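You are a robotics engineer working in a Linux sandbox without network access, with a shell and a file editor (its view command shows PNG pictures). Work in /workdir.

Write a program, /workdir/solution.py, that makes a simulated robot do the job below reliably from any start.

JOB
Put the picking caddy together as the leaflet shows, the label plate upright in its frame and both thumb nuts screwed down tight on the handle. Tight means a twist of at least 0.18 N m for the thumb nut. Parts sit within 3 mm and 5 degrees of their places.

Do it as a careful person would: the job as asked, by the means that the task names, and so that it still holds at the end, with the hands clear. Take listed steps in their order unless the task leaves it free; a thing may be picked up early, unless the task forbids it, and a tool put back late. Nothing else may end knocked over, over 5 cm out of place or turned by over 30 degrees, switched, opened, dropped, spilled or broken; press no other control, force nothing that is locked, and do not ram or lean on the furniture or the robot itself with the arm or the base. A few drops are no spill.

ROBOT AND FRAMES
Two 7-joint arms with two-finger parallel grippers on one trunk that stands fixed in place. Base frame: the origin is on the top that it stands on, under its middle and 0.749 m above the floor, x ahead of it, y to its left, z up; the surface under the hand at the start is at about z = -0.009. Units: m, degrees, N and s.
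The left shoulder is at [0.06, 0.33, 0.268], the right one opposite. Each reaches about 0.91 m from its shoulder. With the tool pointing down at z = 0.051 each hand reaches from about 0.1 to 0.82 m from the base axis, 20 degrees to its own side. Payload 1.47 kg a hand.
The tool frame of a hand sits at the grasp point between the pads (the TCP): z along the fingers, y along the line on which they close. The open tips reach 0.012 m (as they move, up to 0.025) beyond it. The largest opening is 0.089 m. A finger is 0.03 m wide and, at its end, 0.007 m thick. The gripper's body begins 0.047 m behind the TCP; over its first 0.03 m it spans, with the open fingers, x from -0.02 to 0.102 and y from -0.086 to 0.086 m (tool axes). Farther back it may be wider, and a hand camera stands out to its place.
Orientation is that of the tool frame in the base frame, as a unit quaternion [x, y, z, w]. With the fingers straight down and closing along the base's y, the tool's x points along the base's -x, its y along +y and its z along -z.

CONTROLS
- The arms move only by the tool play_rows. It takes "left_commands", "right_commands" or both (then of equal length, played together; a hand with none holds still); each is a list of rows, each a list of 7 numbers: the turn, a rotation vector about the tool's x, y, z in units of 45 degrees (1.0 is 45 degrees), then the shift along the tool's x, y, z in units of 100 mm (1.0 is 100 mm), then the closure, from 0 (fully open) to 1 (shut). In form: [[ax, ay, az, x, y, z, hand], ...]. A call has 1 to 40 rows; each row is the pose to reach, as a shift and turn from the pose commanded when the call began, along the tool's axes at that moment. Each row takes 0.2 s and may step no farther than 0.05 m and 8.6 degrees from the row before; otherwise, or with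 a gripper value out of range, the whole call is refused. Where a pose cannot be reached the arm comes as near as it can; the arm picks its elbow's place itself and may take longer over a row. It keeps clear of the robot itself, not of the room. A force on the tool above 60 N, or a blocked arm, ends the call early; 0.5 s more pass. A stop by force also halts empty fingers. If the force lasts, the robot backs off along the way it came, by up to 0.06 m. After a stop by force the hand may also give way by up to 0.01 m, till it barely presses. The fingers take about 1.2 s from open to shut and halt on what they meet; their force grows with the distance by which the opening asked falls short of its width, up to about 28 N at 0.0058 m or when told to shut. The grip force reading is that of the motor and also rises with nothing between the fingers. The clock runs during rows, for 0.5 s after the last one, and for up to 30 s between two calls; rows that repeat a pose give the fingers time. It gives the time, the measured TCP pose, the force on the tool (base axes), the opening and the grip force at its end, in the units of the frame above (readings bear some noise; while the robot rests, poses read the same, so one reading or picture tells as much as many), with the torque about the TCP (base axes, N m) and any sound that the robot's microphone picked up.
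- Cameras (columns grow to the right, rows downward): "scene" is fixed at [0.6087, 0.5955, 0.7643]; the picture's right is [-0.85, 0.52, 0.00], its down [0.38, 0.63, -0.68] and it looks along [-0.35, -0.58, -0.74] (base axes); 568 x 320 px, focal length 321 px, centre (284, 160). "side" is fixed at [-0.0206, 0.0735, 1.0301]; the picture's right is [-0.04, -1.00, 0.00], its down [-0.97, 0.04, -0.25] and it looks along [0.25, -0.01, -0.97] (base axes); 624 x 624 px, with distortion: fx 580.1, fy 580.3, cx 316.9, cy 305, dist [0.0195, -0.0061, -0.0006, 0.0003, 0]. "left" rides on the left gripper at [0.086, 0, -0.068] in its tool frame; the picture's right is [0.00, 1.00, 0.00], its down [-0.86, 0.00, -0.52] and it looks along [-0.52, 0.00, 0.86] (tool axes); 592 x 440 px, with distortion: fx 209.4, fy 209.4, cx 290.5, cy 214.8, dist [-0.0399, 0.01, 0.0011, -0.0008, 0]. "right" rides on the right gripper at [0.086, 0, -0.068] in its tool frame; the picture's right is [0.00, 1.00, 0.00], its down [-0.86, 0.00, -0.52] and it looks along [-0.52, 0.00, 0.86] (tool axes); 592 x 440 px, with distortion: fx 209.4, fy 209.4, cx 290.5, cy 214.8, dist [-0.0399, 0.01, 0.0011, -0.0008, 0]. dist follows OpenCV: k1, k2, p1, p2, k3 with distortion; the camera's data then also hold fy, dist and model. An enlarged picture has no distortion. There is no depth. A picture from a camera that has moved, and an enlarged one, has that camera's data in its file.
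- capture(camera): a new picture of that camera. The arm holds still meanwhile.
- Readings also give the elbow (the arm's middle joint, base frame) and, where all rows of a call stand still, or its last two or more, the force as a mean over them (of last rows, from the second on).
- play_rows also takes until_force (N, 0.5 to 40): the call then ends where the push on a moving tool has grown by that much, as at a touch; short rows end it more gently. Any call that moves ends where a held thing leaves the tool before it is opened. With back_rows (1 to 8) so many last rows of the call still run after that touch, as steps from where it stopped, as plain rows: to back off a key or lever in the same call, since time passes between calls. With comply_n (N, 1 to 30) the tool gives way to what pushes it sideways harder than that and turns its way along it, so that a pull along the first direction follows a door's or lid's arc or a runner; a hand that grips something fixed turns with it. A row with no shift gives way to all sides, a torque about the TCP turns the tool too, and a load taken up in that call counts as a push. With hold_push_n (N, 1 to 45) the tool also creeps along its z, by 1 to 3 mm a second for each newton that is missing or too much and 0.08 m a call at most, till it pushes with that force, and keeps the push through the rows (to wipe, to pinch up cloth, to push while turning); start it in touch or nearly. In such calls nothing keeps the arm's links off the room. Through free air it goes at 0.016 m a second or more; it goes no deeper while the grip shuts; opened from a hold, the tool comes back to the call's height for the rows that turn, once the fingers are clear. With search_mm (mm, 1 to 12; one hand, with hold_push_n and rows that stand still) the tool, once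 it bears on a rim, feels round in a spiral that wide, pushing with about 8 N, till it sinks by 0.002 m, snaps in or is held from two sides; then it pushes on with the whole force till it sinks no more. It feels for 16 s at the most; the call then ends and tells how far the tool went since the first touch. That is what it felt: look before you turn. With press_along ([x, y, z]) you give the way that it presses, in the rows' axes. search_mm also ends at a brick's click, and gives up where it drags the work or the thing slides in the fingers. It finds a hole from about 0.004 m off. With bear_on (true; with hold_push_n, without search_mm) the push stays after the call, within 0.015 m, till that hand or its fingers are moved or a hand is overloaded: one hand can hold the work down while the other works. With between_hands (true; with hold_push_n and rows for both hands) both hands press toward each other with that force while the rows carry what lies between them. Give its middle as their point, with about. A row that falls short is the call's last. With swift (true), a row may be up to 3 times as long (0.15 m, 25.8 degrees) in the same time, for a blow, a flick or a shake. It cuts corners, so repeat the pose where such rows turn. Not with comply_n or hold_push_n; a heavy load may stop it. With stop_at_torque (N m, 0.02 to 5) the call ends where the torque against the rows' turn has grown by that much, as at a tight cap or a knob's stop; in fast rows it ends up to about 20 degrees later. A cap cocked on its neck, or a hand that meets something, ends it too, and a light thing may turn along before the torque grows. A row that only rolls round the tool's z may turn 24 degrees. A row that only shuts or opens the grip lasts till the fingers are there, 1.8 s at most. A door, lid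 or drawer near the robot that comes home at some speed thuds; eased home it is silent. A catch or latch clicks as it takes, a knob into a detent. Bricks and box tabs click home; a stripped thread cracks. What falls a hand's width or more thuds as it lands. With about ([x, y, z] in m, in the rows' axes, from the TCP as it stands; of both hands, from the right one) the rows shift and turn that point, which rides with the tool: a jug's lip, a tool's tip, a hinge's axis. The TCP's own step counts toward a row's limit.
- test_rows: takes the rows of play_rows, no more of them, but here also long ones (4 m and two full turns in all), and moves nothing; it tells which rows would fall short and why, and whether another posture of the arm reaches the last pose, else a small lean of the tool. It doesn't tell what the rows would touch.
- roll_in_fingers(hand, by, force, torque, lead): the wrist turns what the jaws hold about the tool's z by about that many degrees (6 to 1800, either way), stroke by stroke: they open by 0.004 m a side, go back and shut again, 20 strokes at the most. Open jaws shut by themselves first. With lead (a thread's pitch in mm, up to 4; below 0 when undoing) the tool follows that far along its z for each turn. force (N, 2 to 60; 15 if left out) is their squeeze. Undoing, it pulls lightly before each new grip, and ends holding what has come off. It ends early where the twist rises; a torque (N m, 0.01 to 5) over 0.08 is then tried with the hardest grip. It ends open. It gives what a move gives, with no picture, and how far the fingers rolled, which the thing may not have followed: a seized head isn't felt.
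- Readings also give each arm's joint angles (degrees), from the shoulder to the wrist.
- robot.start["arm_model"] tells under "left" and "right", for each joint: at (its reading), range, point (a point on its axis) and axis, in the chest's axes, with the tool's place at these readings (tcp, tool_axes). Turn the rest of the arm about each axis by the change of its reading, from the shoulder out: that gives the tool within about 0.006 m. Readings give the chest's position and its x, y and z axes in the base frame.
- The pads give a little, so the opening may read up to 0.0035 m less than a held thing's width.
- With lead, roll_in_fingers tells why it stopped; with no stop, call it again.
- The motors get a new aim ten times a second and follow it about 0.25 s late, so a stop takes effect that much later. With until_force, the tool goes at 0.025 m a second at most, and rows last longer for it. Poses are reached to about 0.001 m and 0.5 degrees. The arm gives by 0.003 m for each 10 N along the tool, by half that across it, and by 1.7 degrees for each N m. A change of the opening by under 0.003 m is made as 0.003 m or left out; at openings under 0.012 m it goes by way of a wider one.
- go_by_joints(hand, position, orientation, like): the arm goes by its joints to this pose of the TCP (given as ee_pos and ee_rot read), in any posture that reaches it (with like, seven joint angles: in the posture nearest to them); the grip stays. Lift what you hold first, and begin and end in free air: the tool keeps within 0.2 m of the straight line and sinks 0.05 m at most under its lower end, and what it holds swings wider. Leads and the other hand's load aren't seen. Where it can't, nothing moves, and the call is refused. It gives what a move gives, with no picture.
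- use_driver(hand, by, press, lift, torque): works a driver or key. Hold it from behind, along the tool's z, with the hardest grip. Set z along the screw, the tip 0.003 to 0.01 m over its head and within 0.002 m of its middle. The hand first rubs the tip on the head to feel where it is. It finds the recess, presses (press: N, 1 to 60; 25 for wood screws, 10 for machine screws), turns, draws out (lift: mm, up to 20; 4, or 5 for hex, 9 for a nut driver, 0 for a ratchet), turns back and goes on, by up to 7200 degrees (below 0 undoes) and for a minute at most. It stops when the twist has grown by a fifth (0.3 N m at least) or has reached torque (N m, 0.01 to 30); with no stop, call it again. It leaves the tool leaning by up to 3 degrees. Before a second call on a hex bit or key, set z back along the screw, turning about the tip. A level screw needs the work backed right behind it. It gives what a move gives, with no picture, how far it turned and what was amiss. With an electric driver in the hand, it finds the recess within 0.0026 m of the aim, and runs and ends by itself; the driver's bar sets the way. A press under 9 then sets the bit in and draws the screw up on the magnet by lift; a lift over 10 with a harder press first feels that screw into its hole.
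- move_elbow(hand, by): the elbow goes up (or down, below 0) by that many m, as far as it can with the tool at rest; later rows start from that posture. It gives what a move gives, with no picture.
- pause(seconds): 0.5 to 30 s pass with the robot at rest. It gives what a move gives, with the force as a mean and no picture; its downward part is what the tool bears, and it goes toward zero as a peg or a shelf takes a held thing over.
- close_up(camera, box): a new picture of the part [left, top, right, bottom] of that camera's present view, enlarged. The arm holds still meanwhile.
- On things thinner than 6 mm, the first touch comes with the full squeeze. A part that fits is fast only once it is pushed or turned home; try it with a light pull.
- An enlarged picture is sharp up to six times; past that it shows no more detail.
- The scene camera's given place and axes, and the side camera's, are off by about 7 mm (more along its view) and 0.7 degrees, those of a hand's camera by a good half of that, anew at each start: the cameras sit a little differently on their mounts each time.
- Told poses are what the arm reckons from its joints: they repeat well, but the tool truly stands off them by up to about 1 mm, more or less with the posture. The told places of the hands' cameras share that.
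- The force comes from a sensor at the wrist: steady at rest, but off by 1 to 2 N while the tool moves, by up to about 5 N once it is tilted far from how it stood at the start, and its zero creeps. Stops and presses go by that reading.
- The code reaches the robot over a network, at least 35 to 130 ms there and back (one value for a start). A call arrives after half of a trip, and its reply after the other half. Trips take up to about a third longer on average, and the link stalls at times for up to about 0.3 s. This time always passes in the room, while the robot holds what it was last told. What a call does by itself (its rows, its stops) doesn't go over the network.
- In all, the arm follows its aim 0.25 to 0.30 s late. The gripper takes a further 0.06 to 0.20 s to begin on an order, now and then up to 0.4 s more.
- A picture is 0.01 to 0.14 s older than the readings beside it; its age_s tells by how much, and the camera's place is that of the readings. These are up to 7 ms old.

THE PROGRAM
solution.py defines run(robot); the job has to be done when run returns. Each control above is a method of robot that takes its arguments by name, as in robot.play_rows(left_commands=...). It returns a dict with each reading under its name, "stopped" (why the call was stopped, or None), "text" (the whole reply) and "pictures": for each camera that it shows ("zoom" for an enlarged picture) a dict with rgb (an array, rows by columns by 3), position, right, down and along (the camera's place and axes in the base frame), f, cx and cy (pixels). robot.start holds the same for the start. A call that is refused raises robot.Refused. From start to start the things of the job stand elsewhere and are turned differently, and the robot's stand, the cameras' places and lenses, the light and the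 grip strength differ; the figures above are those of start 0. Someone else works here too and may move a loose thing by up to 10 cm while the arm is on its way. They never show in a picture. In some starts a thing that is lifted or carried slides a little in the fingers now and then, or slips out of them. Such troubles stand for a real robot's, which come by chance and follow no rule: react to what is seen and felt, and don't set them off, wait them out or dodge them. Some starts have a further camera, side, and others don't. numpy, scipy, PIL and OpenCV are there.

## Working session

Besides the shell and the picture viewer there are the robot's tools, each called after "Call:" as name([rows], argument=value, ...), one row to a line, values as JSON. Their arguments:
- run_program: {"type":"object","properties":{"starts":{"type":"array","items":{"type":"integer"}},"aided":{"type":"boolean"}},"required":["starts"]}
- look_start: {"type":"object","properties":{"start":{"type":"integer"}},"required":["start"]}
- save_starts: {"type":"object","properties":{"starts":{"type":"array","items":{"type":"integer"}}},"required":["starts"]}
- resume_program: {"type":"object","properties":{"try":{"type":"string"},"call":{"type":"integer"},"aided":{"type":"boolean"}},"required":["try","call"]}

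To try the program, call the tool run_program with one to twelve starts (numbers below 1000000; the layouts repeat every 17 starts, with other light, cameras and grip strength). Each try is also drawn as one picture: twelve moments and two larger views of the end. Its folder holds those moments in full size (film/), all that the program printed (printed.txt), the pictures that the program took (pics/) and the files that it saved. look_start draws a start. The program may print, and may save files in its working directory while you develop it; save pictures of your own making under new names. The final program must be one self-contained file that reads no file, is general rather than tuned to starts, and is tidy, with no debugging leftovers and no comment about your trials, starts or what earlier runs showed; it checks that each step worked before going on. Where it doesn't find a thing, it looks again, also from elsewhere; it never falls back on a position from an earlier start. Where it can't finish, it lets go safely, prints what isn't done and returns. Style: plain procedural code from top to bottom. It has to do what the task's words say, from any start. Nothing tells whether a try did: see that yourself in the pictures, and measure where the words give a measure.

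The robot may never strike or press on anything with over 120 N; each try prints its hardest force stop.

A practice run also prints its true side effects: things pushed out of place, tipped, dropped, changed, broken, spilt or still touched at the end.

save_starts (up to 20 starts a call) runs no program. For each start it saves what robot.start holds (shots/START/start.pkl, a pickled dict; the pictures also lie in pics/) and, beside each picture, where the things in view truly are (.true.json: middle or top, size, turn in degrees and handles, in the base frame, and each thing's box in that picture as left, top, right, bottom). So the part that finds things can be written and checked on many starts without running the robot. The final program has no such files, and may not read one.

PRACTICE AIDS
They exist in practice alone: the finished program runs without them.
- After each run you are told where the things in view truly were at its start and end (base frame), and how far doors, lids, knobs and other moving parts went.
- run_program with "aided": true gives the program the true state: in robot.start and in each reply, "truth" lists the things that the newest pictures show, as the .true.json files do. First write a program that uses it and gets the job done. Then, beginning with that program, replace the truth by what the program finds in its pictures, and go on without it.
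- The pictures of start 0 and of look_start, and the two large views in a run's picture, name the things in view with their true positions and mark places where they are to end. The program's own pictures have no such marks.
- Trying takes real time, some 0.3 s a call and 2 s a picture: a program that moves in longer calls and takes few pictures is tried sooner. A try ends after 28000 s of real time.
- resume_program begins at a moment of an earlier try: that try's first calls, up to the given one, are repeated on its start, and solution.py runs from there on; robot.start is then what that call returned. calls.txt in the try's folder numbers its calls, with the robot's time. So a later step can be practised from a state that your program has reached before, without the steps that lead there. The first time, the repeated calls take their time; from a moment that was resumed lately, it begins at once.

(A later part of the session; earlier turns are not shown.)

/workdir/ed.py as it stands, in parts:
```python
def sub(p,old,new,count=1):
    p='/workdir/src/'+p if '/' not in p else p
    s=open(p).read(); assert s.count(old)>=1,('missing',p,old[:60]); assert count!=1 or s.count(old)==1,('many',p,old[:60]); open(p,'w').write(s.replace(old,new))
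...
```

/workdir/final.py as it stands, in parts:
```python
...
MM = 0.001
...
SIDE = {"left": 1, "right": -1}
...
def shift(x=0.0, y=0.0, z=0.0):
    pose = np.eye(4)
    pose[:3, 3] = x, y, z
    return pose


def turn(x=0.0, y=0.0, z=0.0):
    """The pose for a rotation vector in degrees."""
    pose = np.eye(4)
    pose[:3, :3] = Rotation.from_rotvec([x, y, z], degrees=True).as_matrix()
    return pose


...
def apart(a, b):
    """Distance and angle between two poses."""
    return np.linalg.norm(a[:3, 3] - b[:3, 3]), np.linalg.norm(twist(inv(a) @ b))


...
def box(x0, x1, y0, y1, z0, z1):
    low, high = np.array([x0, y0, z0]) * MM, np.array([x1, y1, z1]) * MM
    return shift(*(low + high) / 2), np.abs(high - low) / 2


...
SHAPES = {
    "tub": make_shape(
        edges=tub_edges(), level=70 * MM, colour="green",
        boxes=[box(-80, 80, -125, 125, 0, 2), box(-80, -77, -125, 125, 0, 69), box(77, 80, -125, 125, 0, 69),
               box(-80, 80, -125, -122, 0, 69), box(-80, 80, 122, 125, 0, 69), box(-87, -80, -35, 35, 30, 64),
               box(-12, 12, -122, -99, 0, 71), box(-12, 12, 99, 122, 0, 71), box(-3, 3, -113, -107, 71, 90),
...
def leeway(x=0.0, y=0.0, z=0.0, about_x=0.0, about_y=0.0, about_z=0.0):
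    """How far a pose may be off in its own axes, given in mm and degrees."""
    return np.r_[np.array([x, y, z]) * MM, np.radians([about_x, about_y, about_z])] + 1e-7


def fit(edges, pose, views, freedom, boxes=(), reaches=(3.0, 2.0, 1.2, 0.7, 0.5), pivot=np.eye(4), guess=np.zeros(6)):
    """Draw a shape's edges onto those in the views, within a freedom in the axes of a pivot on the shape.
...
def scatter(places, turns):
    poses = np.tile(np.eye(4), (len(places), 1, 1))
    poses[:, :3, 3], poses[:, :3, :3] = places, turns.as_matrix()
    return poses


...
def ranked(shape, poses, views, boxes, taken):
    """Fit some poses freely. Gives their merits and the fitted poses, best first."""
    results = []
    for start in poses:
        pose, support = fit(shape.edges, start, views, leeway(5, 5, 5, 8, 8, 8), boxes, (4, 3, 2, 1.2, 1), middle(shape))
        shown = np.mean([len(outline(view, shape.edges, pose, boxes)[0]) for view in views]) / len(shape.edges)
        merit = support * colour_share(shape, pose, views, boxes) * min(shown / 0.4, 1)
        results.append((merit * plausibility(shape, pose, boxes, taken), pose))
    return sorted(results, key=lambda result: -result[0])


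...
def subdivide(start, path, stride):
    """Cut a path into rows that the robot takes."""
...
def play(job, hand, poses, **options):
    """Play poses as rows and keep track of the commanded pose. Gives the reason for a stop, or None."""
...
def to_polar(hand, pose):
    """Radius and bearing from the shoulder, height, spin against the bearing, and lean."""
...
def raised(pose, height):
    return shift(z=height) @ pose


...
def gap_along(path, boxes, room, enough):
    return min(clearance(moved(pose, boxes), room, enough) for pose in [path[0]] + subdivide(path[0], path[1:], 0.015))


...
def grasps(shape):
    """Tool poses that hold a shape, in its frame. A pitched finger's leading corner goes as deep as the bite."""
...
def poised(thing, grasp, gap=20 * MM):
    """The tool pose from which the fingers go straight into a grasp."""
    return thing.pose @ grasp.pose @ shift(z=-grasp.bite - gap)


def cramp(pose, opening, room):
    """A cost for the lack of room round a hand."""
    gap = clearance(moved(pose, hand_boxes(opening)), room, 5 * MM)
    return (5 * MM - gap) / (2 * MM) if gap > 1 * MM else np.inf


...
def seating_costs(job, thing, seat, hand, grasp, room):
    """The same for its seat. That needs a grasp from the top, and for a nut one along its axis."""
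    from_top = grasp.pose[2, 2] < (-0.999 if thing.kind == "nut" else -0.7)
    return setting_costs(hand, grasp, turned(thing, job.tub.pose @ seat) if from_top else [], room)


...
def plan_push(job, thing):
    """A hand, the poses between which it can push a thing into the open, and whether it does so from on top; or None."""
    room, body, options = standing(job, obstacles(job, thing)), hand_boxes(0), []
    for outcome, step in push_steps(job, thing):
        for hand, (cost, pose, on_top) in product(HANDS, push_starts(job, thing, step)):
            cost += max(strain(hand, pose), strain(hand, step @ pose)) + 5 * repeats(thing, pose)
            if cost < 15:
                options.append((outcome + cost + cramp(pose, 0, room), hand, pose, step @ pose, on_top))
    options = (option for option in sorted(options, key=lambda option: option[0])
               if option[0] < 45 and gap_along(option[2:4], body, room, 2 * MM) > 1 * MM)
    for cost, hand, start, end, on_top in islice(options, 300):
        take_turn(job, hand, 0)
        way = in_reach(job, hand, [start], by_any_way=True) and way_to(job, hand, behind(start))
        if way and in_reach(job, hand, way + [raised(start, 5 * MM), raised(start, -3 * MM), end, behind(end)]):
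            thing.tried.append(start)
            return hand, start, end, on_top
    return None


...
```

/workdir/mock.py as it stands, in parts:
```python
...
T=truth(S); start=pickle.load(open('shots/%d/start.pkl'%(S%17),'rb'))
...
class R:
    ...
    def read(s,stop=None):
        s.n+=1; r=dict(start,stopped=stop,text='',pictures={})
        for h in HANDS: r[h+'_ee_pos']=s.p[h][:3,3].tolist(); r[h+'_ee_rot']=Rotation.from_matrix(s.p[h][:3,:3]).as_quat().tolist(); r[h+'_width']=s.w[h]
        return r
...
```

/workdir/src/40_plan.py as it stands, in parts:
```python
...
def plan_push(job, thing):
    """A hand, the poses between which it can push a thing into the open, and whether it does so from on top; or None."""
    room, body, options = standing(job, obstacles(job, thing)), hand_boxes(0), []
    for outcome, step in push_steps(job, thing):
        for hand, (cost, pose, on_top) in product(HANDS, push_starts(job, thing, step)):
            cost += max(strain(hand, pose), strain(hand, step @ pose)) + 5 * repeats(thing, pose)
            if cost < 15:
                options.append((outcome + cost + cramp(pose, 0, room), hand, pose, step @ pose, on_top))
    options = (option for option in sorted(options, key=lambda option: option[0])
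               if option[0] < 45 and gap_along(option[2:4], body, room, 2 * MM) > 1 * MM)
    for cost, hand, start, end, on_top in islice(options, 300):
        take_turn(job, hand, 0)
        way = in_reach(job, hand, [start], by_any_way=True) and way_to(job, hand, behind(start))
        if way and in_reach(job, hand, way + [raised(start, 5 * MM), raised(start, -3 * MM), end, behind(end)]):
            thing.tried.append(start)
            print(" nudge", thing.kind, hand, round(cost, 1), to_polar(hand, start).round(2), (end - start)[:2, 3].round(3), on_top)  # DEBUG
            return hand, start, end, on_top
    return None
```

```bash
cd /workdir; cp -r src src_v7; grep -v '# DEBUG' -n src/*.py | awk '{l=$0; sub(/^[^:]*:[0-9]*:/,"",l); if (length(l)>120) print $0}' | sed 's/^src\///'
```

```text
20_shapes.py:106:    """From the top, best between the lobes; from below and the side; and aslant, so as to set it down a quarter turn on."""
20_shapes.py:118:            + [hold(shift(s * 55 * MM, 0, 27 * MM) @ turn(y=-7 * s) @ turn(x=e * 90) @ turn(z=90) @ shift(z=-8 * MM), 16, 16, 16, 1)
20_shapes.py:133:    marks = [line((e * 21.3, s * y, 8), (e * 21.3, s * y, 25), s * Y, gap=2) for s, e in product((-1, 1), (-1, 1)) if barcode]
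20_shapes.py:146:        boxes=[box(-x, x, -y, y, 0, height)] + [box(s * 38, s * 46, -y - rib, y + rib, 0, height) for s in (-1, 1) if rib],
20_shapes.py:166:        spots=np.array([(x, -96 + 139 * k, 3 + 261 * k) for x in range(-200, 201, 80) for k in (0.07, 0.5, 0.97)]) * MM),
25_vision.py:167:                patches = cv2.getRectSubPix(images[i], (15, 15), marks[k]), cv2.getRectSubPix(images[j], (15, 15), found[k])
28_fallen.py:4:    """An enlarged picture's traits, with wide patches of the colour toned down, and the depth to which nothing known hides things."""
28_fallen.py:17:    samples = np.vstack([edges, np.c_[shape.spots, np.tile(np.r_[X, Z, -Z, 0], (len(shape.spots), 1))]]).T.astype(np.float32)
28_fallen.py:52:    """From 1 for a pose that rests on something known to 0 for one that floats, is sunk in, or is taken by a like thing."""
28_fallen.py:70:    poses = scatter(point + chance.uniform(-spread, spread, (count, 3)), Rotation.from_euler("ZXY", angles, degrees=True))
28_fallen.py:74:        layers = [np.dstack([cv2.GaussianBlur(layer, (0, 0), blur) * np.float32([blur, blur, 2]) / 2, depth]) for layer, depth in found]
28_fallen.py:81:            steps = chance.normal(0, strides, (kept, 6)) * (chance.random((kept, 6)) < 0.5) * chance.uniform(0.1, blur / 3, (kept, 1))
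28_fallen.py:93:        if sum(apart(pose, other)[0] < 0.06 for other in likely) < 5 and plausibility(shape, pose @ inv(centre), boxes, taken) > 0.4:
28_fallen.py:102:        pose, support = fit(shape.edges, start, views, leeway(5, 5, 5, 8, 8, 8), boxes, (4, 3, 2, 1.2, 1), middle(shape))
40_plan.py:60:    """Two poses by which a hand rises: straight at first, and once clear away from the columns and the end of its reach."""
40_plan.py:67:    return [next((bend for bend in bends if gap_along([bend, top], boxes, room, 6 * MM) > 5 * MM), raised(pose, rise)), top]
40_plan.py:111:    """Move a hand out of a tight spot step by step: a little way to where it has the most room, then back the way it came."""
40_plan.py:216:            cost += sum(2 * (grasp.anchor is other.anchor) + 4 * np.allclose(grasp.pose, other.pose, atol=0.01) for other in thing.missed)
40_plan.py:257:            retakes = [cost for grasp in grasps(thing.shape) if grasp.pose[2, 2] < -0.6 and (pose @ grasp.pose)[2, 2] < -0.75
40_plan.py:266:    cost, second = next(((cost, other) for cost, other in onward if cramp(other.pose, other.opening, body) < 1), (0, None))
40_plan.py:271:        pose[:3, :3] = Rotation.align_vectors([SIDE[hand] * Y, -Z], [b - a, a + b - 0.01 * grasp.pose[:3, 0]])[0].as_matrix()
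40_plan.py:284:        costs = [(grasp.cost + min([cost for cost, _ in seating_costs(job, thing, seat, hand, grasp, room)] + [9]), grasp)
40_plan.py:295:            ends += [("hand", extra + 10, *rest) for extra, *rest in meeting_costs(job, hand, grasp, onward[OTHER[hand]], room)]
40_plan.py:298:            options.append(SimpleNamespace(cost=cost + extra, hand=hand, grasp=grasp, goal=goal, purpose=purpose, second=second))
40_plan.py:342:    """The costs and poses of shut fingers that stand just behind a thing or on top of a lying plate, and whether on top."""
40_plan.py:363:    """A hand, the poses between which it can push a thing into the open, and whether it does so from on top; or None."""
50_look.py:21:        covered = pixels[max(np.all(np.abs(pixels[:, None] - np.vstack([pixels, pixels.mean(0)])) < 0.45 * size, -1).T, key=sum)]
50_look.py:57:            job.things.append(SimpleNamespace(kind=kind, shape=SHAPES[kind], pose=pose, rested=pose, lost=k >= len(poses),
50_look.py:131:    """Tool poses, well clear of the room, from which a hand's camera sees a point from a place. The easiest come first."""
50_look.py:162:    """Find a thing that has fallen or was moved: first near its last place, then all over the table. Tells whether it did."""
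90_run.py:32:    stop = play(job, hand, subdivide(job.aim[hand], [poised(thing, grasp, 10 * MM), target, target], 0.035), until_force=6)
90_run.py:142:    """Bring a held thing over its seat, take a close look, and lower it in. Where it catches, press and feel for the way."""
90_run.py:215:        freedom = {"nut": leeway(2, 2, 8, 0, 0, 22), "handle": leeway(2, 2, 6, 0, 1, 1)}.get(thing.kind, leeway(1, 2, 5, 0, 0, 2))
```

```bash
cd /workdir; python3 - <<'E'
from ed import *
f='20_shapes.py'
sub(f,'"""From the top, best between the lobes; from below and the side; and aslant, so as to set it down a quarter turn on."""','"""From the top, best between the lobes; from below and the side; and aslant, to turn it over in steps."""')
sub(f,'''@ turn(z=90) @ shift(z=-8 * MM), 16, 16, 16, 1)
               for s, e in''','''@ turn(z=90) @ shift(z=-8 * MM),
                    16, 16, 16, 1) for s, e in''')
sub(f,'s * Y, gap=2) for s, e in','s * Y, gap=2)\n             for s, e in')
sub(f,'boxes=[box(-x, x, -y, y, 0, height)] + [box(s * 38','boxes=[box(-x, x, -y, y, 0, height)]\n        + [box(s * 38')
sub(f,'3 + 261 * k) for x in range(-200, 201, 80) for k','3 + 261 * k)\n                        for x in range(-200, 201, 80) for k')
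sub('25_vision.py','patches = cv2.getRectSubPix(images[i], (15, 15), marks[k]), cv2.getRectSubPix(images[j], (15, 15), found[k])','patches = [cv2.getRectSubPix(images[n], (15, 15), spot) for n, spot in ((i, marks[k]), (j, found[k]))]')
f='28_fallen.py'
sub(f,'''"""An enlarged picture's traits, with wide patches of the colour toned down, and the depth to which nothing known hides things."""''','''"""An enlarged picture's traits, with wide patches of the colour toned down, and how deep the sight is free."""''')
sub(f,'''    samples = np.vstack([edges, np.c_[shape.spots, np.tile(np.r_[X, Z, -Z, 0], (len(shape.spots), 1))]]).T.astype(np.float32)''','''    spots = np.c_[shape.spots, np.tile(np.r_[X, Z, -Z, 0], (len(shape.spots), 1))]
    samples = np.vstack([edges, spots]).T.astype(np.float32)''')
sub(f,'"""From 1 for a pose that rests on something known to 0 for one that floats, is sunk in, or is taken by a like thing."""','"""From 1 for a pose that rests on something to 0 for one that floats, is sunk in or is a like thing\'s."""')
sub(f,'''    poses = scatter(point + chance.uniform(-spread, spread, (count, 3)), Rotation''','''    places = point + chance.uniform(-spread, spread, (count, 3))
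    poses = scatter(places, Rotation''')
sub(f,'/ 2, depth]) for layer, depth in found]','/ 2, depth])\n                  for layer, depth in found]')
sub(f,' < 0.5) * chance.uniform(0.1, blur / 3, (kept, 1))',' < 0.5)\n            steps *= chance.uniform(0.1, blur / 3, (kept, 1))')
sub(f,'''        if sum(apart(pose, other)[0] < 0.06 for other in likely) < 5 and''','''        neighbours = sum(apart(pose, other)[0] < 0.06 for other in likely)
        if neighbours < 5 and''')
sub(f,'''    results = []
    for start in poses:
        pose, support = fit(shape.edges, start, views, leeway(5, 5, 5, 8, 8, 8), boxes''','''    results, freedom = [], leeway(5, 5, 5, 8, 8, 8)
    for start in poses:
        pose, support = fit(shape.edges, start, views, freedom, boxes''')
f='40_plan.py'
sub(f,'rises: straight at first, and once clear away from the columns and the end of its reach.','rises: straight at first, then away from the columns and the end of its reach.')
sub(f,'''    return [next((bend for bend in bends if gap_along([bend, top], boxes, room, 6 * MM) > 5 * MM), raised(pose, rise)), top]''','''    clear = (bend for bend in bends if gap_along([bend, top], boxes, room, 6 * MM) > 5 * MM)
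    return [next(clear, raised(pose, rise)), top]''')
sub(f,'step by step: a little way to where it has the most room, then back the way it came.','step by step: to where it has the most room, then back the way it came.')
sub(f,'atol=0.01) for other in thing.missed)','atol=0.01)\n                        for other in thing.missed)')
sub(f,'retakes = [cost for grasp in grasps(thing.shape) if grasp','retakes = [cost for grasp in grasps(thing.shape)\n                       if grasp')
sub(f,'''    cost, second = next(((cost, other) for cost, other in onward if cramp(other.pose, other.opening, body) < 1), (0, None))''','''    roomy = ((cost, other) for cost, other in onward if cramp(other.pose, other.opening, body) < 1)
    cost, second = next(roomy, (0, None))''')
sub(f,'''        pose = np.eye(4)
        pose[:3, :3] = Rotation.align_vectors([SIDE[hand] * Y, -Z], [b - a, a + b - 0.01 * grasp.pose[:3, 0]])[0].as_matrix()''','''        pose, between = np.eye(4), a + b - 0.01 * grasp.pose[:3, 0]
        pose[:3, :3] = Rotation.align_vectors([SIDE[hand] * Y, -Z], [b - a, between])[0].as_matrix()''')
sub(f,'("hand", extra + 10, *rest) for extra','("hand", extra + 10, *rest)\n                     for extra')
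sub(f,'grasp=grasp, goal=goal, purpose=purpose, second=second))','grasp=grasp, goal=goal,\n                                           purpose=purpose, second=second))')
sub(f,'"""The costs and poses of shut fingers that stand just behind a thing or on top of a lying plate, and whether on top."""','"""The costs and poses of shut fingers just behind a thing or on top of a lying plate, and whether on top."""')
sub(f,'and whether it does so from on top; or None.','and whether from on top; or None.')
sub(f,'for cost, hand, start, end, on_top in islice','for _, hand, start, end, on_top in islice')
sub(f,'hand, round(cost, 1), to_polar(hand, start).round(2), (end','hand, round(_, 1), to_polar(hand, start).round(2), (end')
f='50_look.py'
sub(f,'''        covered = pixels[max(np.all(np.abs(pixels[:, None] - np.vstack([pixels, pixels.mean(0)])) < 0.45 * size, -1).T, key=sum)]''','''        centres = np.vstack([pixels, pixels.mean(0)])
        covered = pixels[max(np.all(np.abs(pixels[:, None] - centres) < 0.45 * size, -1).T, key=sum)]''')
sub(f,'''SimpleNamespace(kind=kind, shape=SHAPES[kind], pose=pose, rested=pose, lost=k >= len(poses),
                                              hand=None,''','''SimpleNamespace(
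                kind=kind, shape=SHAPES[kind], pose=pose, rested=pose, lost=k >= len(poses),
                hand=None,''')
sub(f,"from which a hand's camera sees a point from a place. The easiest come first.","from which a hand's camera sees a point from a place; easiest first.")
sub(f,'first near its last place, then all over the table. Tells whether it did.','near its last place, then all over. Tells whether it did.')
f='90_run.py'
sub(f,'''    stop = play(job, hand, subdivide(job.aim[hand], [poised(thing, grasp, 10 * MM), target, target], 0.035), until_force=6)
    if not stop:''','''    way_in = subdivide(job.aim[hand], [poised(thing, grasp, 10 * MM), target, target], 0.035)
    if not play(job, hand, way_in, until_force=6):''')
sub(f,'take a close look, and lower it in. Where it catches, press and feel for the way.','look closely, and lower it in. Where it catches, feel for the way.')
sub(f,'''        freedom = {"nut": leeway(2, 2, 8, 0, 0, 22), "handle": leeway(2, 2, 6, 0, 1, 1)}.get(thing.kind, leeway(1, 2, 5, 0, 0, 2))''','''        freedom = {"nut": leeway(2, 2, 8, 0, 0, 22),
                   "handle": leeway(2, 2, 6, 0, 1, 1)}.get(thing.kind, leeway(1, 2, 5, 0, 0, 2))''')
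E
sh build.sh; awk 'length>120 {print FNR": "length": "$0}' final.py; OMP_NUM_THREADS=1 python3 mock.py 5 divider nut | tail -2; python3 - <<'E'
import re
L=open('/workdir/final.py').read().split('\n')
# blank-line audit round top-level statements
for i,l in enumerate(L):
    if l and not l[0].isspace() and i>2:
        n=0
        while L[i-1-n]=='': n+=1
        prev=L[i-1-n]
        if l.startswith(('def ','class ')) and n!=2 or not l.startswith(('def ','class ')) and n: print(i+1,n,repr(prev[:30]),'|',l[:70])
E
```

```text
1070: 122:         costs = [(grasp.cost + min([cost for cost, _ in seating_costs(job, thing, seat, hand, grasp, room)] + [9]), grasp)
The caddy is put together.
calls 487 pics 156 rows 2410 cpu 36
5 1 'from types import SimpleNamesp' | import cv2
10 1 'from scipy.spatial.transform i' | MM = 0.001
26 2 '    return SimpleNamespace(**{' | # ---------------------------------------------------------------- pos
28 1 '# ----------------------------' | def shift(x=0.0, y=0.0, z=0.0):
67 2 '    return vectors / (np.linal' | DOWN = turn(y=180)
71 2 'MOUNT = shift(0.087, 0, -0.068' | # ---------------------------------------------------------------- sha
75 1 '# (for the outline of a round ' | X, Y, Z = np.eye(3)
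221 2 '        blanks=line((-20, 0, 1' | SHAPES = {
252 1 '}' | # The camera pole, and the arms' round columns with their flanges.
257 1 '    for hand, yaw, (radius, he' | # The table under its own height, and the wall behind it in the tub's 
261 1 'WALL = box(485, 600, -1500, 15' | # Where the parts belong, in the tub's frame, in the leaflet's order.
268 2 '         + [("nut", shift(0, y' | # ---------------------------------------------------------------- cam
270 1 '# ----------------------------' | def distort(points, dist):
322 2 '    return seen' | # ---------------------------------------------------------------- fit
324 1 '# ----------------------------' | def outline(view, edges, pose, boxes=(), facing=0.01):
398 2 '    return pose, support' | # ---------------------------------------------------------------- cal
400 1 '# ----------------------------' | def dome_rays(pixels):
467 2 '    return nudged(np.eye(4), e' | # ---------------------------------------------------------------- fin
469 1 '# ----------------------------' | def likeness(colour, rgb):
670 2 '    return np.mean([fit(slante' | # ---------------------------------------------------------------- mov
672 1 '# ----------------------------' | def tool(job, hand):
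787 2 '    return from_polar(hand, [0' | # ---------------------------------------------------------------- pla
789 1 '# ----------------------------' | def raised(pose, height):
963 2 '            + ((spin - 180) / ' | # ---------------------------------------------------------------- cho
965 1 '# ----------------------------' | def grasps(shape):
1109 2 '    return None' | # ---------------------------------------------------------------- cho
1111 1 '# ----------------------------' | def hemmed_in(thing, pose, around):
1168 2 '    return None' | # ---------------------------------------------------------------- loo
1170 1 '# ----------------------------' | def snapshot(job, hand, part=None):
1347 2 '    return not thing.lost' | # ---------------------------------------------------------------- tak
1349 1 '# ----------------------------' | def let_go(job, hand, grasp):
1501 2 '    nut.tight = "torque asked ' | # ---------------------------------------------------------------- the
1503 1 '# ----------------------------' | def offset(job, thing, seat):
```

```bash
cd /workdir && cat build.sh && grep -n "costs = \[(grasp.cost" -A4 src/40_plan.py && awk 'length>120' final.py | wc -l && wc -l final.py
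```

```text
cd /workdir; cat src/*.py > prog.py; cat prog.py $1 rec.py > solution.py; grep -v '# DEBUG' prog.py | cat -s | python3 -c "
import sys,re
s=sys.stdin.read(); s=re.sub(r'\n\n(?=def |class |# ----)','\n\n\n',s); s=re.sub(r'(?m)^(# ----.*(?:\n#.*)*)\n\n\n',r'\1\n\n',s); s=re.sub(r'(?m)^(    .*[^,\n])\n\n(?=[A-Z]+ = )',r'\1\n\n\n',s); sys.stdout.write(s)" > final.py
printf '\ndef note(*a): pass\n' >> prog.py; python3 -m py_compile solution.py final.py; python3 names.py solution.py; python3 names.py final.py
288:        costs = [(grasp.cost + min([cost for cost, _ in seating_costs(job, thing, seat, hand, grasp, room)] + [9]), grasp)
289-                 for grasp in grasps(thing.shape)]
290-        onward[hand] = sorted(costs, key=lambda option: option[0])[:60]
291-    least = min(onward[hand][0][0] for hand in HANDS)
292-    places = [] if thing.shape.foot else free_places(job, thing, room)
1
1606 final.py
```

```bash
cd /workdir && python3 - <<'E'
from ed import sub
sub('src/40_plan.py' if False else '40_plan.py', """        costs = [(grasp.cost + min([cost for cost, _ in seating_costs(job, thing, seat, hand, grasp, room)] + [9]), grasp)
                 for grasp in grasps(thing.shape)]""", """        costs = [(grasp.cost + min([cost for cost, _ in seating_costs(job, thing, seat, hand, grasp, room)] + [9]),
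                  grasp) for grasp in grasps(thing.shape)]""")
E
cat ed.py; sh build.sh; awk 'length>120' final.py | wc -l; sed -n 1,420p final.py
```

```text
def sub(p,old,new,count=1):
    p='/workdir/src/'+p if '/' not in p else p
    s=open(p).read(); assert s.count(old)>=1,('missing',p,old[:60]); assert count!=1 or s.count(old)==1,('many',p,old[:60]); open(p,'w').write(s.replace(old,new))
def fn(p,name,new):
    import re
    p='/workdir/src/'+p; s=open(p).read(); a=s.index('def %s('%name); m=re.search(r'\n\n\n(?=\S)',s[a:]); b=a+m.start() if m else len(s.rstrip('\n'))
    if new.strip(): open(p,'w').write(s[:a]+new.strip('\n')+s[b:])
    else: open(p,'w').write(s[:a-3]+s[b:])
0
"""Put the picking caddy together: partition, dividers, label, handle, thumb nuts."""
from itertools import islice, product
from types import SimpleNamespace

import cv2
import numpy as np
from scipy.optimize import least_squares
from scipy.spatial.transform import Rotation

MM = 0.001
HANDS = ("left", "right")
OTHER = {"left": "right", "right": "left"}
SIDE = {"left": 1, "right": -1}
SHOULDER = {"left": np.array([0.06, 0.33]), "right": np.array([0.06, -0.33])}
WIDEST = 0.0888


class Setback(Exception):
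    """A step did not come out as it should."""


def altered(record, **changes):
    return SimpleNamespace(**{**vars(record), **changes})


# ---------------------------------------------------------------- poses (4 x 4 matrices)

def shift(x=0.0, y=0.0, z=0.0):
    pose = np.eye(4)
    pose[:3, 3] = x, y, z
    return pose


def turn(x=0.0, y=0.0, z=0.0):
    """The pose for a rotation vector in degrees."""
    pose = np.eye(4)
    pose[:3, :3] = Rotation.from_rotvec([x, y, z], degrees=True).as_matrix()
    return pose


def twist(pose):
    """The rotation vector of a pose, in degrees."""
    return Rotation.from_matrix(pose[:3, :3]).as_rotvec(degrees=True)


def inv(pose):
    return np.linalg.inv(pose)


def placed(pose, points):
    return np.asarray(points) @ pose[:3, :3].T + pose[:3, 3]


def heading(pose):
    return np.degrees(np.arctan2(pose[1, 0], pose[0, 0]))


def apart(a, b):
    """Distance and angle between two poses."""
    return np.linalg.norm(a[:3, 3] - b[:3, 3]), np.linalg.norm(twist(inv(a) @ b))


def unit(vectors):
    return vectors / (np.linalg.norm(vectors, axis=-1, keepdims=True) + 1e-12)


DOWN = turn(y=180)
MOUNT = shift(0.087, 0, -0.068) @ turn(y=-31) @ turn(z=90)


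# ---------------------------------------------------------------- shapes (entered in mm)
# An edge sample is a row of: point, direction, the normals of its two faces, and a radius
# (for the outline of a round bar about that line). A box is a pose and three half sizes.

X, Y, Z = np.eye(3)


def line(a, b, face=Z, other_face=None, gap=4.0, radius=0.0):
    a, b = np.array(a, float), np.array(b, float)
    count = max(3, round(np.linalg.norm(b - a) / gap))
    faces = np.r_[face, face if other_face is None else other_face]
    return np.array([np.r_[(a + (b - a) * k / (count + 1)) * MM, unit(b - a), faces, radius * MM]
                     for k in range(1, count + 1)])


def ring(x, y, z, radius, count=16, lobes=0.0, face=Z):
    """A level circle on a face. With lobes it is a knob's rim, which also shows from the side."""
    angle = np.arange(count) * 2 * np.pi / count + np.array([[0], [1e-3]])
    reach = radius + lobes * np.cos(8 * angle)
    here, ahead = np.stack([x + reach * np.cos(angle), y + reach * np.sin(angle), z + 0 * angle], -1)
    along, faces = unit(ahead - here), np.tile(face, (count, 1))
    return np.c_[here * MM, along, faces, unit(faces + 1.5 * lobes * np.cross(along, Z)), np.zeros(count)]


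def bar(a, b, radius, gap=6.0):
    return np.vstack([line(a, b, Z, -Z, gap, side * radius) for side in (-1, 1)])


def slab(corners, thickness, face, gap=4.0):
    """The edges of a flat piece, whose corners run anticlockwise round the normal of its face."""
    corners, half, edges = np.array(corners, float), face * thickness / 2, []
    rims = unit(np.cross(corners - np.roll(corners, 1, 0), face))
    for k, (a, b) in enumerate(zip(np.roll(corners, 1, 0), corners)):
        edges += [line(a + half, b + half, face, rims[k], gap), line(a - half, b - half, -face, rims[k], gap),
                  line(a - half, a + half, rims[k - 1], rims[k], gap)]
    return np.vstack(edges)


def box(x0, x1, y0, y1, z0, z1):
    low, high = np.array([x0, y0, z0]) * MM, np.array([x1, y1, z1]) * MM
    return shift(*(low + high) / 2), np.abs(high - low) / 2


def moved(pose, boxes):
    return [(pose @ centre, half) for centre, half in boxes]


def tub_edges():
    edges = []
    for s in (-1, 1):
        edges += [line((s * 79.9, -118, 69.1), (s * 79.9, 118, 69.1), -s * X, gap=8),
                  line((s * 77.1, -118, 69.2), (s * 77.1, 118, 69.2), s * X, gap=8),
                  line((-73, s * 124.9, 69.1), (73, s * 124.9, 69.1), -s * Y, gap=8),
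                  line((-12, s * 99.3, 71.5), (12, s * 99.3, 71.5)), ring(0, s * 110, 89.8, 2.0, 12)]
        for e in (-1, 1):
            edges += [line((e * 11.8, s * 99, 71.5), (e * 11.8, s * 120, 71.5)),
                      line((e * 14, s * 122.2, 69.2), (e * 73, s * 122.2, 69.2), s * Y, gap=8)]
    return np.vstack(edges)


def handle_edges():
    corners = [(-123.8, -12.85, 3), (123.8, -12.85, 3), (123.8, 12.85, 3), (-123.8, 12.85, 3)]
    edges = [slab(corners, 6, Z, 10), bar((-36, 0, 56), (36, 0, 56), 8)]
    for s in (-1, 1):
        edges += [ring(s * 110, 0, 6, 3.75), bar((s * 57, 0, 8), (s * 53.5, 0, 40), 7.5)]
    return np.vstack(edges)


def nut_edges():
    return np.vstack([ring(0, 0, 14.5, 13.5, 48, 1), ring(0, 0, 15.7, 5.8, 28), ring(0, 0, 15.7, 3.2, 20),
                      ring(0, 0, 4, 13.5, 48, 1, -Z), ring(0, 0, 0, 7.7, 20, 0, -Z), ring(0, 0, 0, 4.3, 20, 0, -Z),
                      bar((0, 0, 4), (0, 0, 14), 14, 0.7), bar((0, 0, 0), (0, 0, 4), 7.7, 0.7)])


def leaflet_edges():
    corners = [(-210, -96, 3), (210, -96, 3), (210, 43, 264), (-210, 43, 264)]
    return np.vstack([line(corners[k - 1], corners[k], Z, -Z, 15) for k in range(4)])


def tip_reach(opening):
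    """How far the finger tips stand beyond the TCP, in m."""
    return np.sqrt(0.055 ** 2 - (opening / 2 - 0.010) ** 2) - 0.030


def hand_boxes(opening):
    """The fingers and the body of a hand, and last its camera and the stalk of that."""
    y, tip, boxes = opening / 2 / MM, tip_reach(opening) / MM, []
    for s in (-1, 1):
        boxes += [box(-15, 15, s * y, s * (y + 6.5), tip - 45, tip),
                  box(-10, 10, s * y, s * (y + 13), tip - 45, tip - 12),
                  box(-14, 14, s * y, s * (y + 18), tip - 62, tip - 38),
                  box(-14, 14, s * (y + 5), s * (y + 31), tip - 75, tip - 48),
                  box(-14, 14, s * (y + 20), s * (52 + 0.78 * y), tip - 88, tip - 58)]
    return boxes + [box(-22, 26, -52, 52, -80, -43), box(-57, 38, -52, 52, -175, -79),
                    box(-50, 50, -50, 50, -290, -175), box(72, 110, -14, 14, -97, -61), box(35, 85, -6, 6, -125, -88)]


def hold(anchor, width, gap, bite, cost=0.0):
    """A place for the fingers, which close along the anchor's y and reach the bite beyond it along its z."""
    return SimpleNamespace(anchor=anchor, width=width * MM, opening=(width + gap) * MM, bite=bite * MM, cost=cost)


def nut_holds():
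    """From the top, best between the lobes; from below and the side; and aslant, to turn it over in steps."""
    slants = [(0.3, 5.4, 38), (2.9, 2.8, 52), (8, 9.2, 90), (2.9, 13.2, 128), (0.3, 10.6, 142)]
    return ([hold(shift(z=16 * MM) @ turn(z=22.5 * k) @ DOWN, 27, 8, 12, 0 if k % 2 else 3) for k in range(8)]
            + [hold(turn(z=22.5 + 45 * k), 27, 8, 13, 6) for k in range(4)]
            + [hold(turn(z=22.5 + 45 * k) @ shift(x * MM, 0, z * MM) @ turn(y=slant) @ shift(z=-10 * MM), 27, 8, 10, 6)
               for k, (x, z, slant) in product(range(8), slants)])


def handle_holds():
    """By the faces or the edges of the square bar, and by the slanted legs."""
    return ([hold(shift(z=56 * MM) @ turn(x=roll) @ DOWN @ shift(z=-8 * MM), 22 if roll else 16, 20, 22, abs(roll) / 6)
             for roll in (0, -35, 35)]
            + [hold(shift(s * 55 * MM, 0, 27 * MM) @ turn(y=-7 * s) @ turn(x=e * 90) @ turn(z=90) @ shift(z=-8 * MM),
                    16, 16, 16, 1) for s, e in product((-1, 1), (-1, 1))])


def make_shape(foot=0.0, period=180, blanks=(), **rest):
    """A thing looks the same after a turn by its period. It has its colour at the spots and another at the blanks.

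    Level is the height at which it is sought, and foot that of its stand. Entry is the height over its
    seat at which it meets its guides, and slack the height under which it counts as entered."""
    return SimpleNamespace(foot=foot, period=period, blanks=blanks, **rest)


def plate_shape(length, thickness, height, colour, bite, entry, rib=0, barcode=False):
    x, y, middle, holds = length / 2, thickness / 2, shift(z=height / 2 * MM), []
    corners = [(3 - x, 0, 0), (x - 3, 0, 0), (x, 0, 3), (x, 0, height), (-x, 0, height), (-x, 0, 3)]
    marks = [line((e * 21.3, s * y, 8), (e * 21.3, s * y, 25), s * Y, gap=2)
             for s, e in product((-1, 1), (-1, 1)) if barcode]
    spots = ([(k * x, 0, height - drop) for k in np.linspace(-0.84, 0.84, 7) for drop in (2, 5)]
             + [(s * (x - 4), 0, k * height) for s in (-1, 1) for k in (0.1, 0.4, 0.65)])
    for angle in (0, 90, 180, 270):
        span, depth = (height, length) if angle % 180 else (length, height)
        for side in (0, -1, 1, -1.6, 1.6) if span > 100 else (0, -1, 1):
            spot = middle @ turn(y=angle) @ shift(side * min(span / 2 - 19, 42) * MM)
            width = thickness + 2 * rib * (abs(side) == 1 and span == length)
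            holds.append(hold(spot @ shift(z=depth / 2 * MM) @ DOWN, width, 15, 14 if angle else bite, 3 * abs(side)))
            holds += [hold(spot @ turn(x=90 if angle < 180 else -90), depth, 12, reach, (12 - reach) / 4 + abs(side))
                      for reach in sorted({y + 0.7, y + rib + 0.7, 12}) if depth < 78]
    return make_shape(
        edges=np.vstack([slab(corners, thickness, -Y), *marks]), holds=holds, entry=entry * MM, slack=16 * MM,
        boxes=[box(-x, x, -y, y, 0, height)]
        + [box(s * 38, s * 46, -y - rib, y + rib, 0, height) for s in (-1, 1) if rib],
        level=height * MM, foot=5 * MM, colour=colour, spots=np.array(spots) * MM,
        blanks=line((-20, 0, 19), (20, 0, 19), Y, -Y) if barcode else [])


SHAPES = {
    "tub": make_shape(
        edges=tub_edges(), level=70 * MM, colour="green",
        boxes=[box(-80, 80, -125, 125, 0, 2), box(-80, -77, -125, 125, 0, 69), box(77, 80, -125, 125, 0, 69),
               box(-80, 80, -125, -122, 0, 69), box(-80, 80, 122, 125, 0, 69), box(-87, -80, -35, 35, 30, 64),
               box(-12, 12, -122, -99, 0, 71), box(-12, 12, 99, 122, 0, 71), box(-3, 3, -113, -107, 71, 90),
               box(-3, 3, 107, 113, 71, 90), box(-97, -81, -90, 90, 0, 18), box(81, 97, -90, 90, 0, 18),
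               box(-45, 45, -142, -126, 0, 18), box(-45, 45, 126, 142, 0, 18)]
        + [box(s * 73, s * 77, e * 38, e * 46, 0, 66) for s, e in product((-1, 1), (-1, 1))],
        spots=np.array(list(product([-77, 77], range(-110, 111, 44), [62]))
                       + list(product(range(-66, 67, 44), [-122, 122], [62]))) * MM),
    "leaflet": make_shape(
        edges=leaflet_edges(), level=3 * MM, period=360, colour="light",
        boxes=moved(shift(0, -0.096, 0) @ turn(x=62), [box(-210, 210, 0, 300, -4, 3)])
        + [box(-150, 150, -20, 96, 0, 140)],
        spots=np.array([(x, -96 + 139 * k, 3 + 261 * k)
                        for x in range(-200, 201, 80) for k in (0.07, 0.5, 0.97)]) * MM),
    "partition": plate_shape(196, 4, 67, "dark", 24, 67, rib=5),
    "divider": plate_shape(74, 3, 64, "light", 22, 67),
    "label": plate_shape(61, 3, 50, "yellow", 12, 35, barcode=True),
    "handle": make_shape(
        edges=handle_edges(), level=6 * MM, colour="orange", entry=18 * MM, slack=5 * MM, holds=handle_holds(),
        boxes=[box(-124, 124, -13, 13, 0, 6), box(-56, 56, -8, 8, 48, 64), box(-64, -48, -8, 8, 4, 50),
               box(48, 64, -8, 8, 4, 50)],
        spots=np.array(list(product((-119, -98, -80, 80, 98, 119), (-6, 6), [6])) + [(-25, 0, 56), (25, 0, 56)]) * MM),
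    "nut": make_shape(
        edges=nut_edges(), level=15 * MM, period=45, colour="dark", entry=12 * MM, slack=9 * MM,
        holds=nut_holds(), boxes=[box(-13, 13, -13, 13, 0, 14)], blanks=ring(0, 0, 16, 4.5, 8),
        spots=np.vstack([ring(0, 0, 13.5, 10, 8), ring(0, 0, 5, 10, 8)])[:, :3]),
}

# The camera pole, and the arms' round columns with their flanges.
STAND = [box(-45, 45, -45, 45, 0, 70), box(-90, 77, -27, 27, 70, 108), box(-20, 20, -20, 20, 120, 900)] + [
    (shift(*SHOULDER[hand]) @ turn(z=yaw), np.array([radius, 0.4 * radius, height]))
    for hand, yaw, (radius, height) in product(HANDS, (0, 45, 90, 135), [(0.046, 0.3), (0.057, 0.008)])]

# The table under its own height, and the wall behind it in the tub's frame.
TABLE = box(-999, 999, -999, 999, -99, -2)
WALL = box(485, 600, -1500, 1500, 0, 999)

# Where the parts belong, in the tub's frame, in the leaflet's order.
SEATS = ([("partition", shift(z=4 * MM) @ turn(z=90))]
         + [("divider", shift(x * MM, y * MM, 4 * MM)) for y, x in product((-42, 42), (39.7, -39.7))]
         + [("label", shift(-82.8 * MM, 0, 34 * MM) @ turn(z=90)), ("handle", shift(z=72 * MM) @ turn(z=90))]
         + [("nut", shift(0, y * MM, 78 * MM)) for y in (-110, 110)])


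# ---------------------------------------------------------------- cameras

def distort(points, dist):
    x, y = points[..., 0], points[..., 1]
    r2 = np.minimum(x * x + y * y, 6)
    gain = 1 + r2 * (dist[0] + r2 * (dist[1] + r2 * dist[4]))
    return np.stack([x * gain + 2 * dist[2] * x * y + dist[3] * (r2 + 2 * x * x),
                     y * gain + 2 * dist[3] * x * y + dist[2] * (r2 + 2 * y * y)], -1)


def project(view, points):
    local = (points - view.pose[:3, 3]) @ view.pose[:3, :3]
    flat = np.where(local[..., 2:] > 0.01, local[..., :2] / np.maximum(local[..., 2:], 0.01), 9)
    return distort(np.clip(flat, -9, 9), view.dist) * view.focal + view.centre


def make_view(picture, hand_pose, opening, correction):
    pose = shift(*picture["position"])
    axes = np.column_stack([picture["right"], picture["down"], picture["along"]])
    pose[:3, :3] = Rotation.from_matrix(axes).as_matrix()
    return SimpleNamespace(
        rgb=picture["rgb"], pose=pose @ correction, tool=hand_pose, opening=opening,
        image=cv2.GaussianBlur(picture["rgb"].astype(np.float32), (0, 0), 0.7),
        focal=np.array([picture["f"], picture.get("fy", picture["f"])]),
        centre=np.array([picture["cx"], picture["cy"]]) - 0.5, dist=picture.get("dist", np.zeros(5)))


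def sample(image, pixels):
    grid = pixels.reshape(len(pixels), -1, 2).astype(np.float32)
    values = cv2.remap(image, grid, None, cv2.INTER_LINEAR, borderMode=cv2.BORDER_REPLICATE)
    return values.reshape(pixels.shape[:-1] + image.shape[2:])


def free_sight(view, points, boxes, margin):
    """What share of the way to each point a camera sees, before its hand or one of the boxes comes between."""
    own = [(centre, half + margin) for centre, half in moved(view.tool, hand_boxes(view.opening)[:-2])]
    rays, share = points - view.pose[:3, 3], np.ones(len(points))
    for centre, half in own + list(boxes):
        eye = placed(inv(centre), view.pose[:3, 3])[:, None]
        step = 1 / (centre[:3, :3].T @ rays.T + 1e-12)
        slack = np.abs(step) * half[:, None]
        enter, leave = (-eye * step - slack).max(0), (-eye * step + slack).min(0)
        share = np.where((enter > leave) | (leave < 0), share, np.minimum(share, enter))
    return share


def in_sight(view, points, boxes=(), margin=1 * MM):
    """Which points lie in the picture and are not hidden."""
    pixels = project(view, points)
    seen = np.all((pixels > 3) & (pixels < np.array(view.rgb.shape[1::-1]) - 4), -1)
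    seen[seen] = free_sight(view, points[seen], boxes, margin) > 0.99
    return seen


# ---------------------------------------------------------------- fitting shapes to pictures

def outline(view, edges, pose, boxes=(), facing=0.01):
    """The edge samples that a view shows: their numbers, points, pixels and normals in the picture."""
    points = placed(pose, edges[:, :3])
    along, face, other_face = (edges[:, k:k + 3] @ pose[:3, :3].T for k in (3, 6, 9))
    sight = unit(view.pose[:3, 3] - points)
    points = points + edges[:, 12:] * unit(np.cross(along, sight))
    in_front = np.maximum((face * sight).sum(1), (other_face * sight).sum(1)) > facing
    index = np.flatnonzero(in_front & (np.abs((along * sight).sum(1)) < 0.985) & in_sight(view, points, boxes))
    pixels = project(view, points[index])
    ahead = unit(project(view, points[index] + 1e-4 * along[index]) - pixels)
    return index, points[index], pixels, ahead[:, ::-1] * [-1, 1]


def nearest_steps(view, pixels, normals, reach):
    """The strongest step in colour within reach of each pixel, along its normal: offset, and strength from 0 to 1."""
    offsets = np.arange(-int(reach.max()) - 3, int(reach.max()) + 4.0)
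    grid = (pixels[:, None, None] + offsets[:, None, None] * normals[:, None, None]
            + np.arange(-2.0, 3)[:, None] * (normals[:, ::-1] * [-1, 1])[:, None, None])
    colour = sample(view.image, grid).mean(2)
    step = np.linalg.norm(colour[:, 2:] - colour[:, :-2], axis=-1)
    before, here, after, offsets = step[:, :-2], step[:, 1:-1], step[:, 2:], offsets[2:-2]
    where = offsets + 0.5 * (after - before) / np.maximum(2 * here - before - after, 1e-6)
    strength = here ** 2 / (here ** 2 + (6 + 0.08 * colour[:, 2:-2].mean(-1)) ** 2)
    strength *= (here >= before) & (here > after) & (np.abs(where) <= reach[:, None])
    best = np.argmax(strength * here ** 0.3 * np.exp(-(offsets / reach[:, None]) ** 2), 1)[:, None]
    strength = np.take_along_axis(strength, best, 1)[:, 0]
    return np.where(strength > 0, np.take_along_axis(where, best, 1)[:, 0], 0), strength


def nudged(pose, change):
    """The pose shifted (m) and turned (radians) in its own axes."""
    return pose @ shift(*change[:3]) @ turn(*np.degrees(change[3:]))


def leeway(x=0.0, y=0.0, z=0.0, about_x=0.0, about_y=0.0, about_z=0.0):
    """How far a pose may be off in its own axes, given in mm and degrees."""
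    return np.r_[np.array([x, y, z]) * MM, np.radians([about_x, about_y, about_z])] + 1e-7


def fit(edges, pose, views, freedom, boxes=(), reaches=(3.0, 2.0, 1.2, 0.7, 0.5), pivot=np.eye(4), guess=np.zeros(6)):
    """Draw a shape's edges onto those in the views, within a freedom in the axes of a pivot on the shape.

    Gives the pose and the share of the outline that is there."""
    start, total, support = pose @ pivot, guess.copy(), 0.0
    pose = nudged(start, total) @ inv(pivot)
    for reach in reaches:
        slopes, misses, weights, scales = [], [], [], []
        for view in views:
            _, points, pixels, normals = outline(view, edges, pose, boxes)
            if len(points) == 0:
                continue
            depth = (points - view.pose[:3, 3]) @ view.pose[:3, 2]
            span = np.maximum(reach * MM * view.focal[0] / depth, 1.2 + reach)
            miss, strength = nearest_steps(view, pixels, normals, span)
            slope = np.stack([((project(view, points + 1e-5 * axis) - pixels) * normals).sum(1) * 1e5
                              for axis in (pose @ pivot)[:3, :3].T], 1)
            slopes.append(np.c_[slope, np.cross(placed(inv(pose @ pivot), points), slope)])
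            misses.append(miss)
            weights.append(strength)
            scales.append(span / 2)
        if not slopes:
            return pose, 0.0
        slope, miss, strength, scale = (np.concatenate(part) for part in (slopes, misses, weights, scales))
        change = np.zeros(6)
        for slack in (2.0, 1.0, 0.7):
            weight = strength / (1 + ((miss - slope @ change) / (slack * scale)) ** 2) / scale
            normal = slope.T @ (slope * weight[:, None]) + np.diag(freedom ** -2.0)
            change = np.linalg.solve(normal, slope.T @ (weight * miss) - total / freedom ** 2)
        total += change
        pose = nudged(start, total) @ inv(pivot)
        support = (strength * np.exp(-((miss - slope @ change) / scale) ** 2)).sum() / (len(miss) + 5)
    return pose, support


# ---------------------------------------------------------------- calibrating a hand camera

def dome_rays(pixels):
    """The directions that the pixels of a stereographic picture of the lower half space stand for."""
    flat = (pixels - 500) / 460
    square = (flat ** 2).sum(-1, keepdims=True)
    return np.concatenate([2 * flat, square - 1], -1) / (1 + square)


def dome_picture(view):
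    """A view turned to the base's axes, as local contrast, and the mask of what it shows."""
    rays = dome_rays(np.stack(np.meshgrid(np.arange(1000.0), np.arange(1000.0)), -1)) + view.pose[:3, 3]
    grey = sample(np.log(view.image.mean(2) + 20), project(view, rays))
    grey = cv2.GaussianBlur(grey, (0, 0), 0.7) - cv2.GaussianBlur(grey, (0, 0), 4)
    grey /= np.sqrt(cv2.GaussianBlur(grey * grey, (0, 0), 8) + 0.03 ** 2)
    mask = cv2.resize(in_sight(view, rays[2::5, 2::5], margin=6 * MM).astype(np.uint8), (1000, 1000))
    return np.clip(128 + 45 * grey, 0, 255).astype(np.uint8), cv2.erode(mask, np.ones((19, 19)))


def common_marks(views):
    """Marks followed through several views: their rays in each camera's axes, and where each is seen."""
    images, masks = zip(*(dome_picture(view) for view in views))
    tracks = []
```

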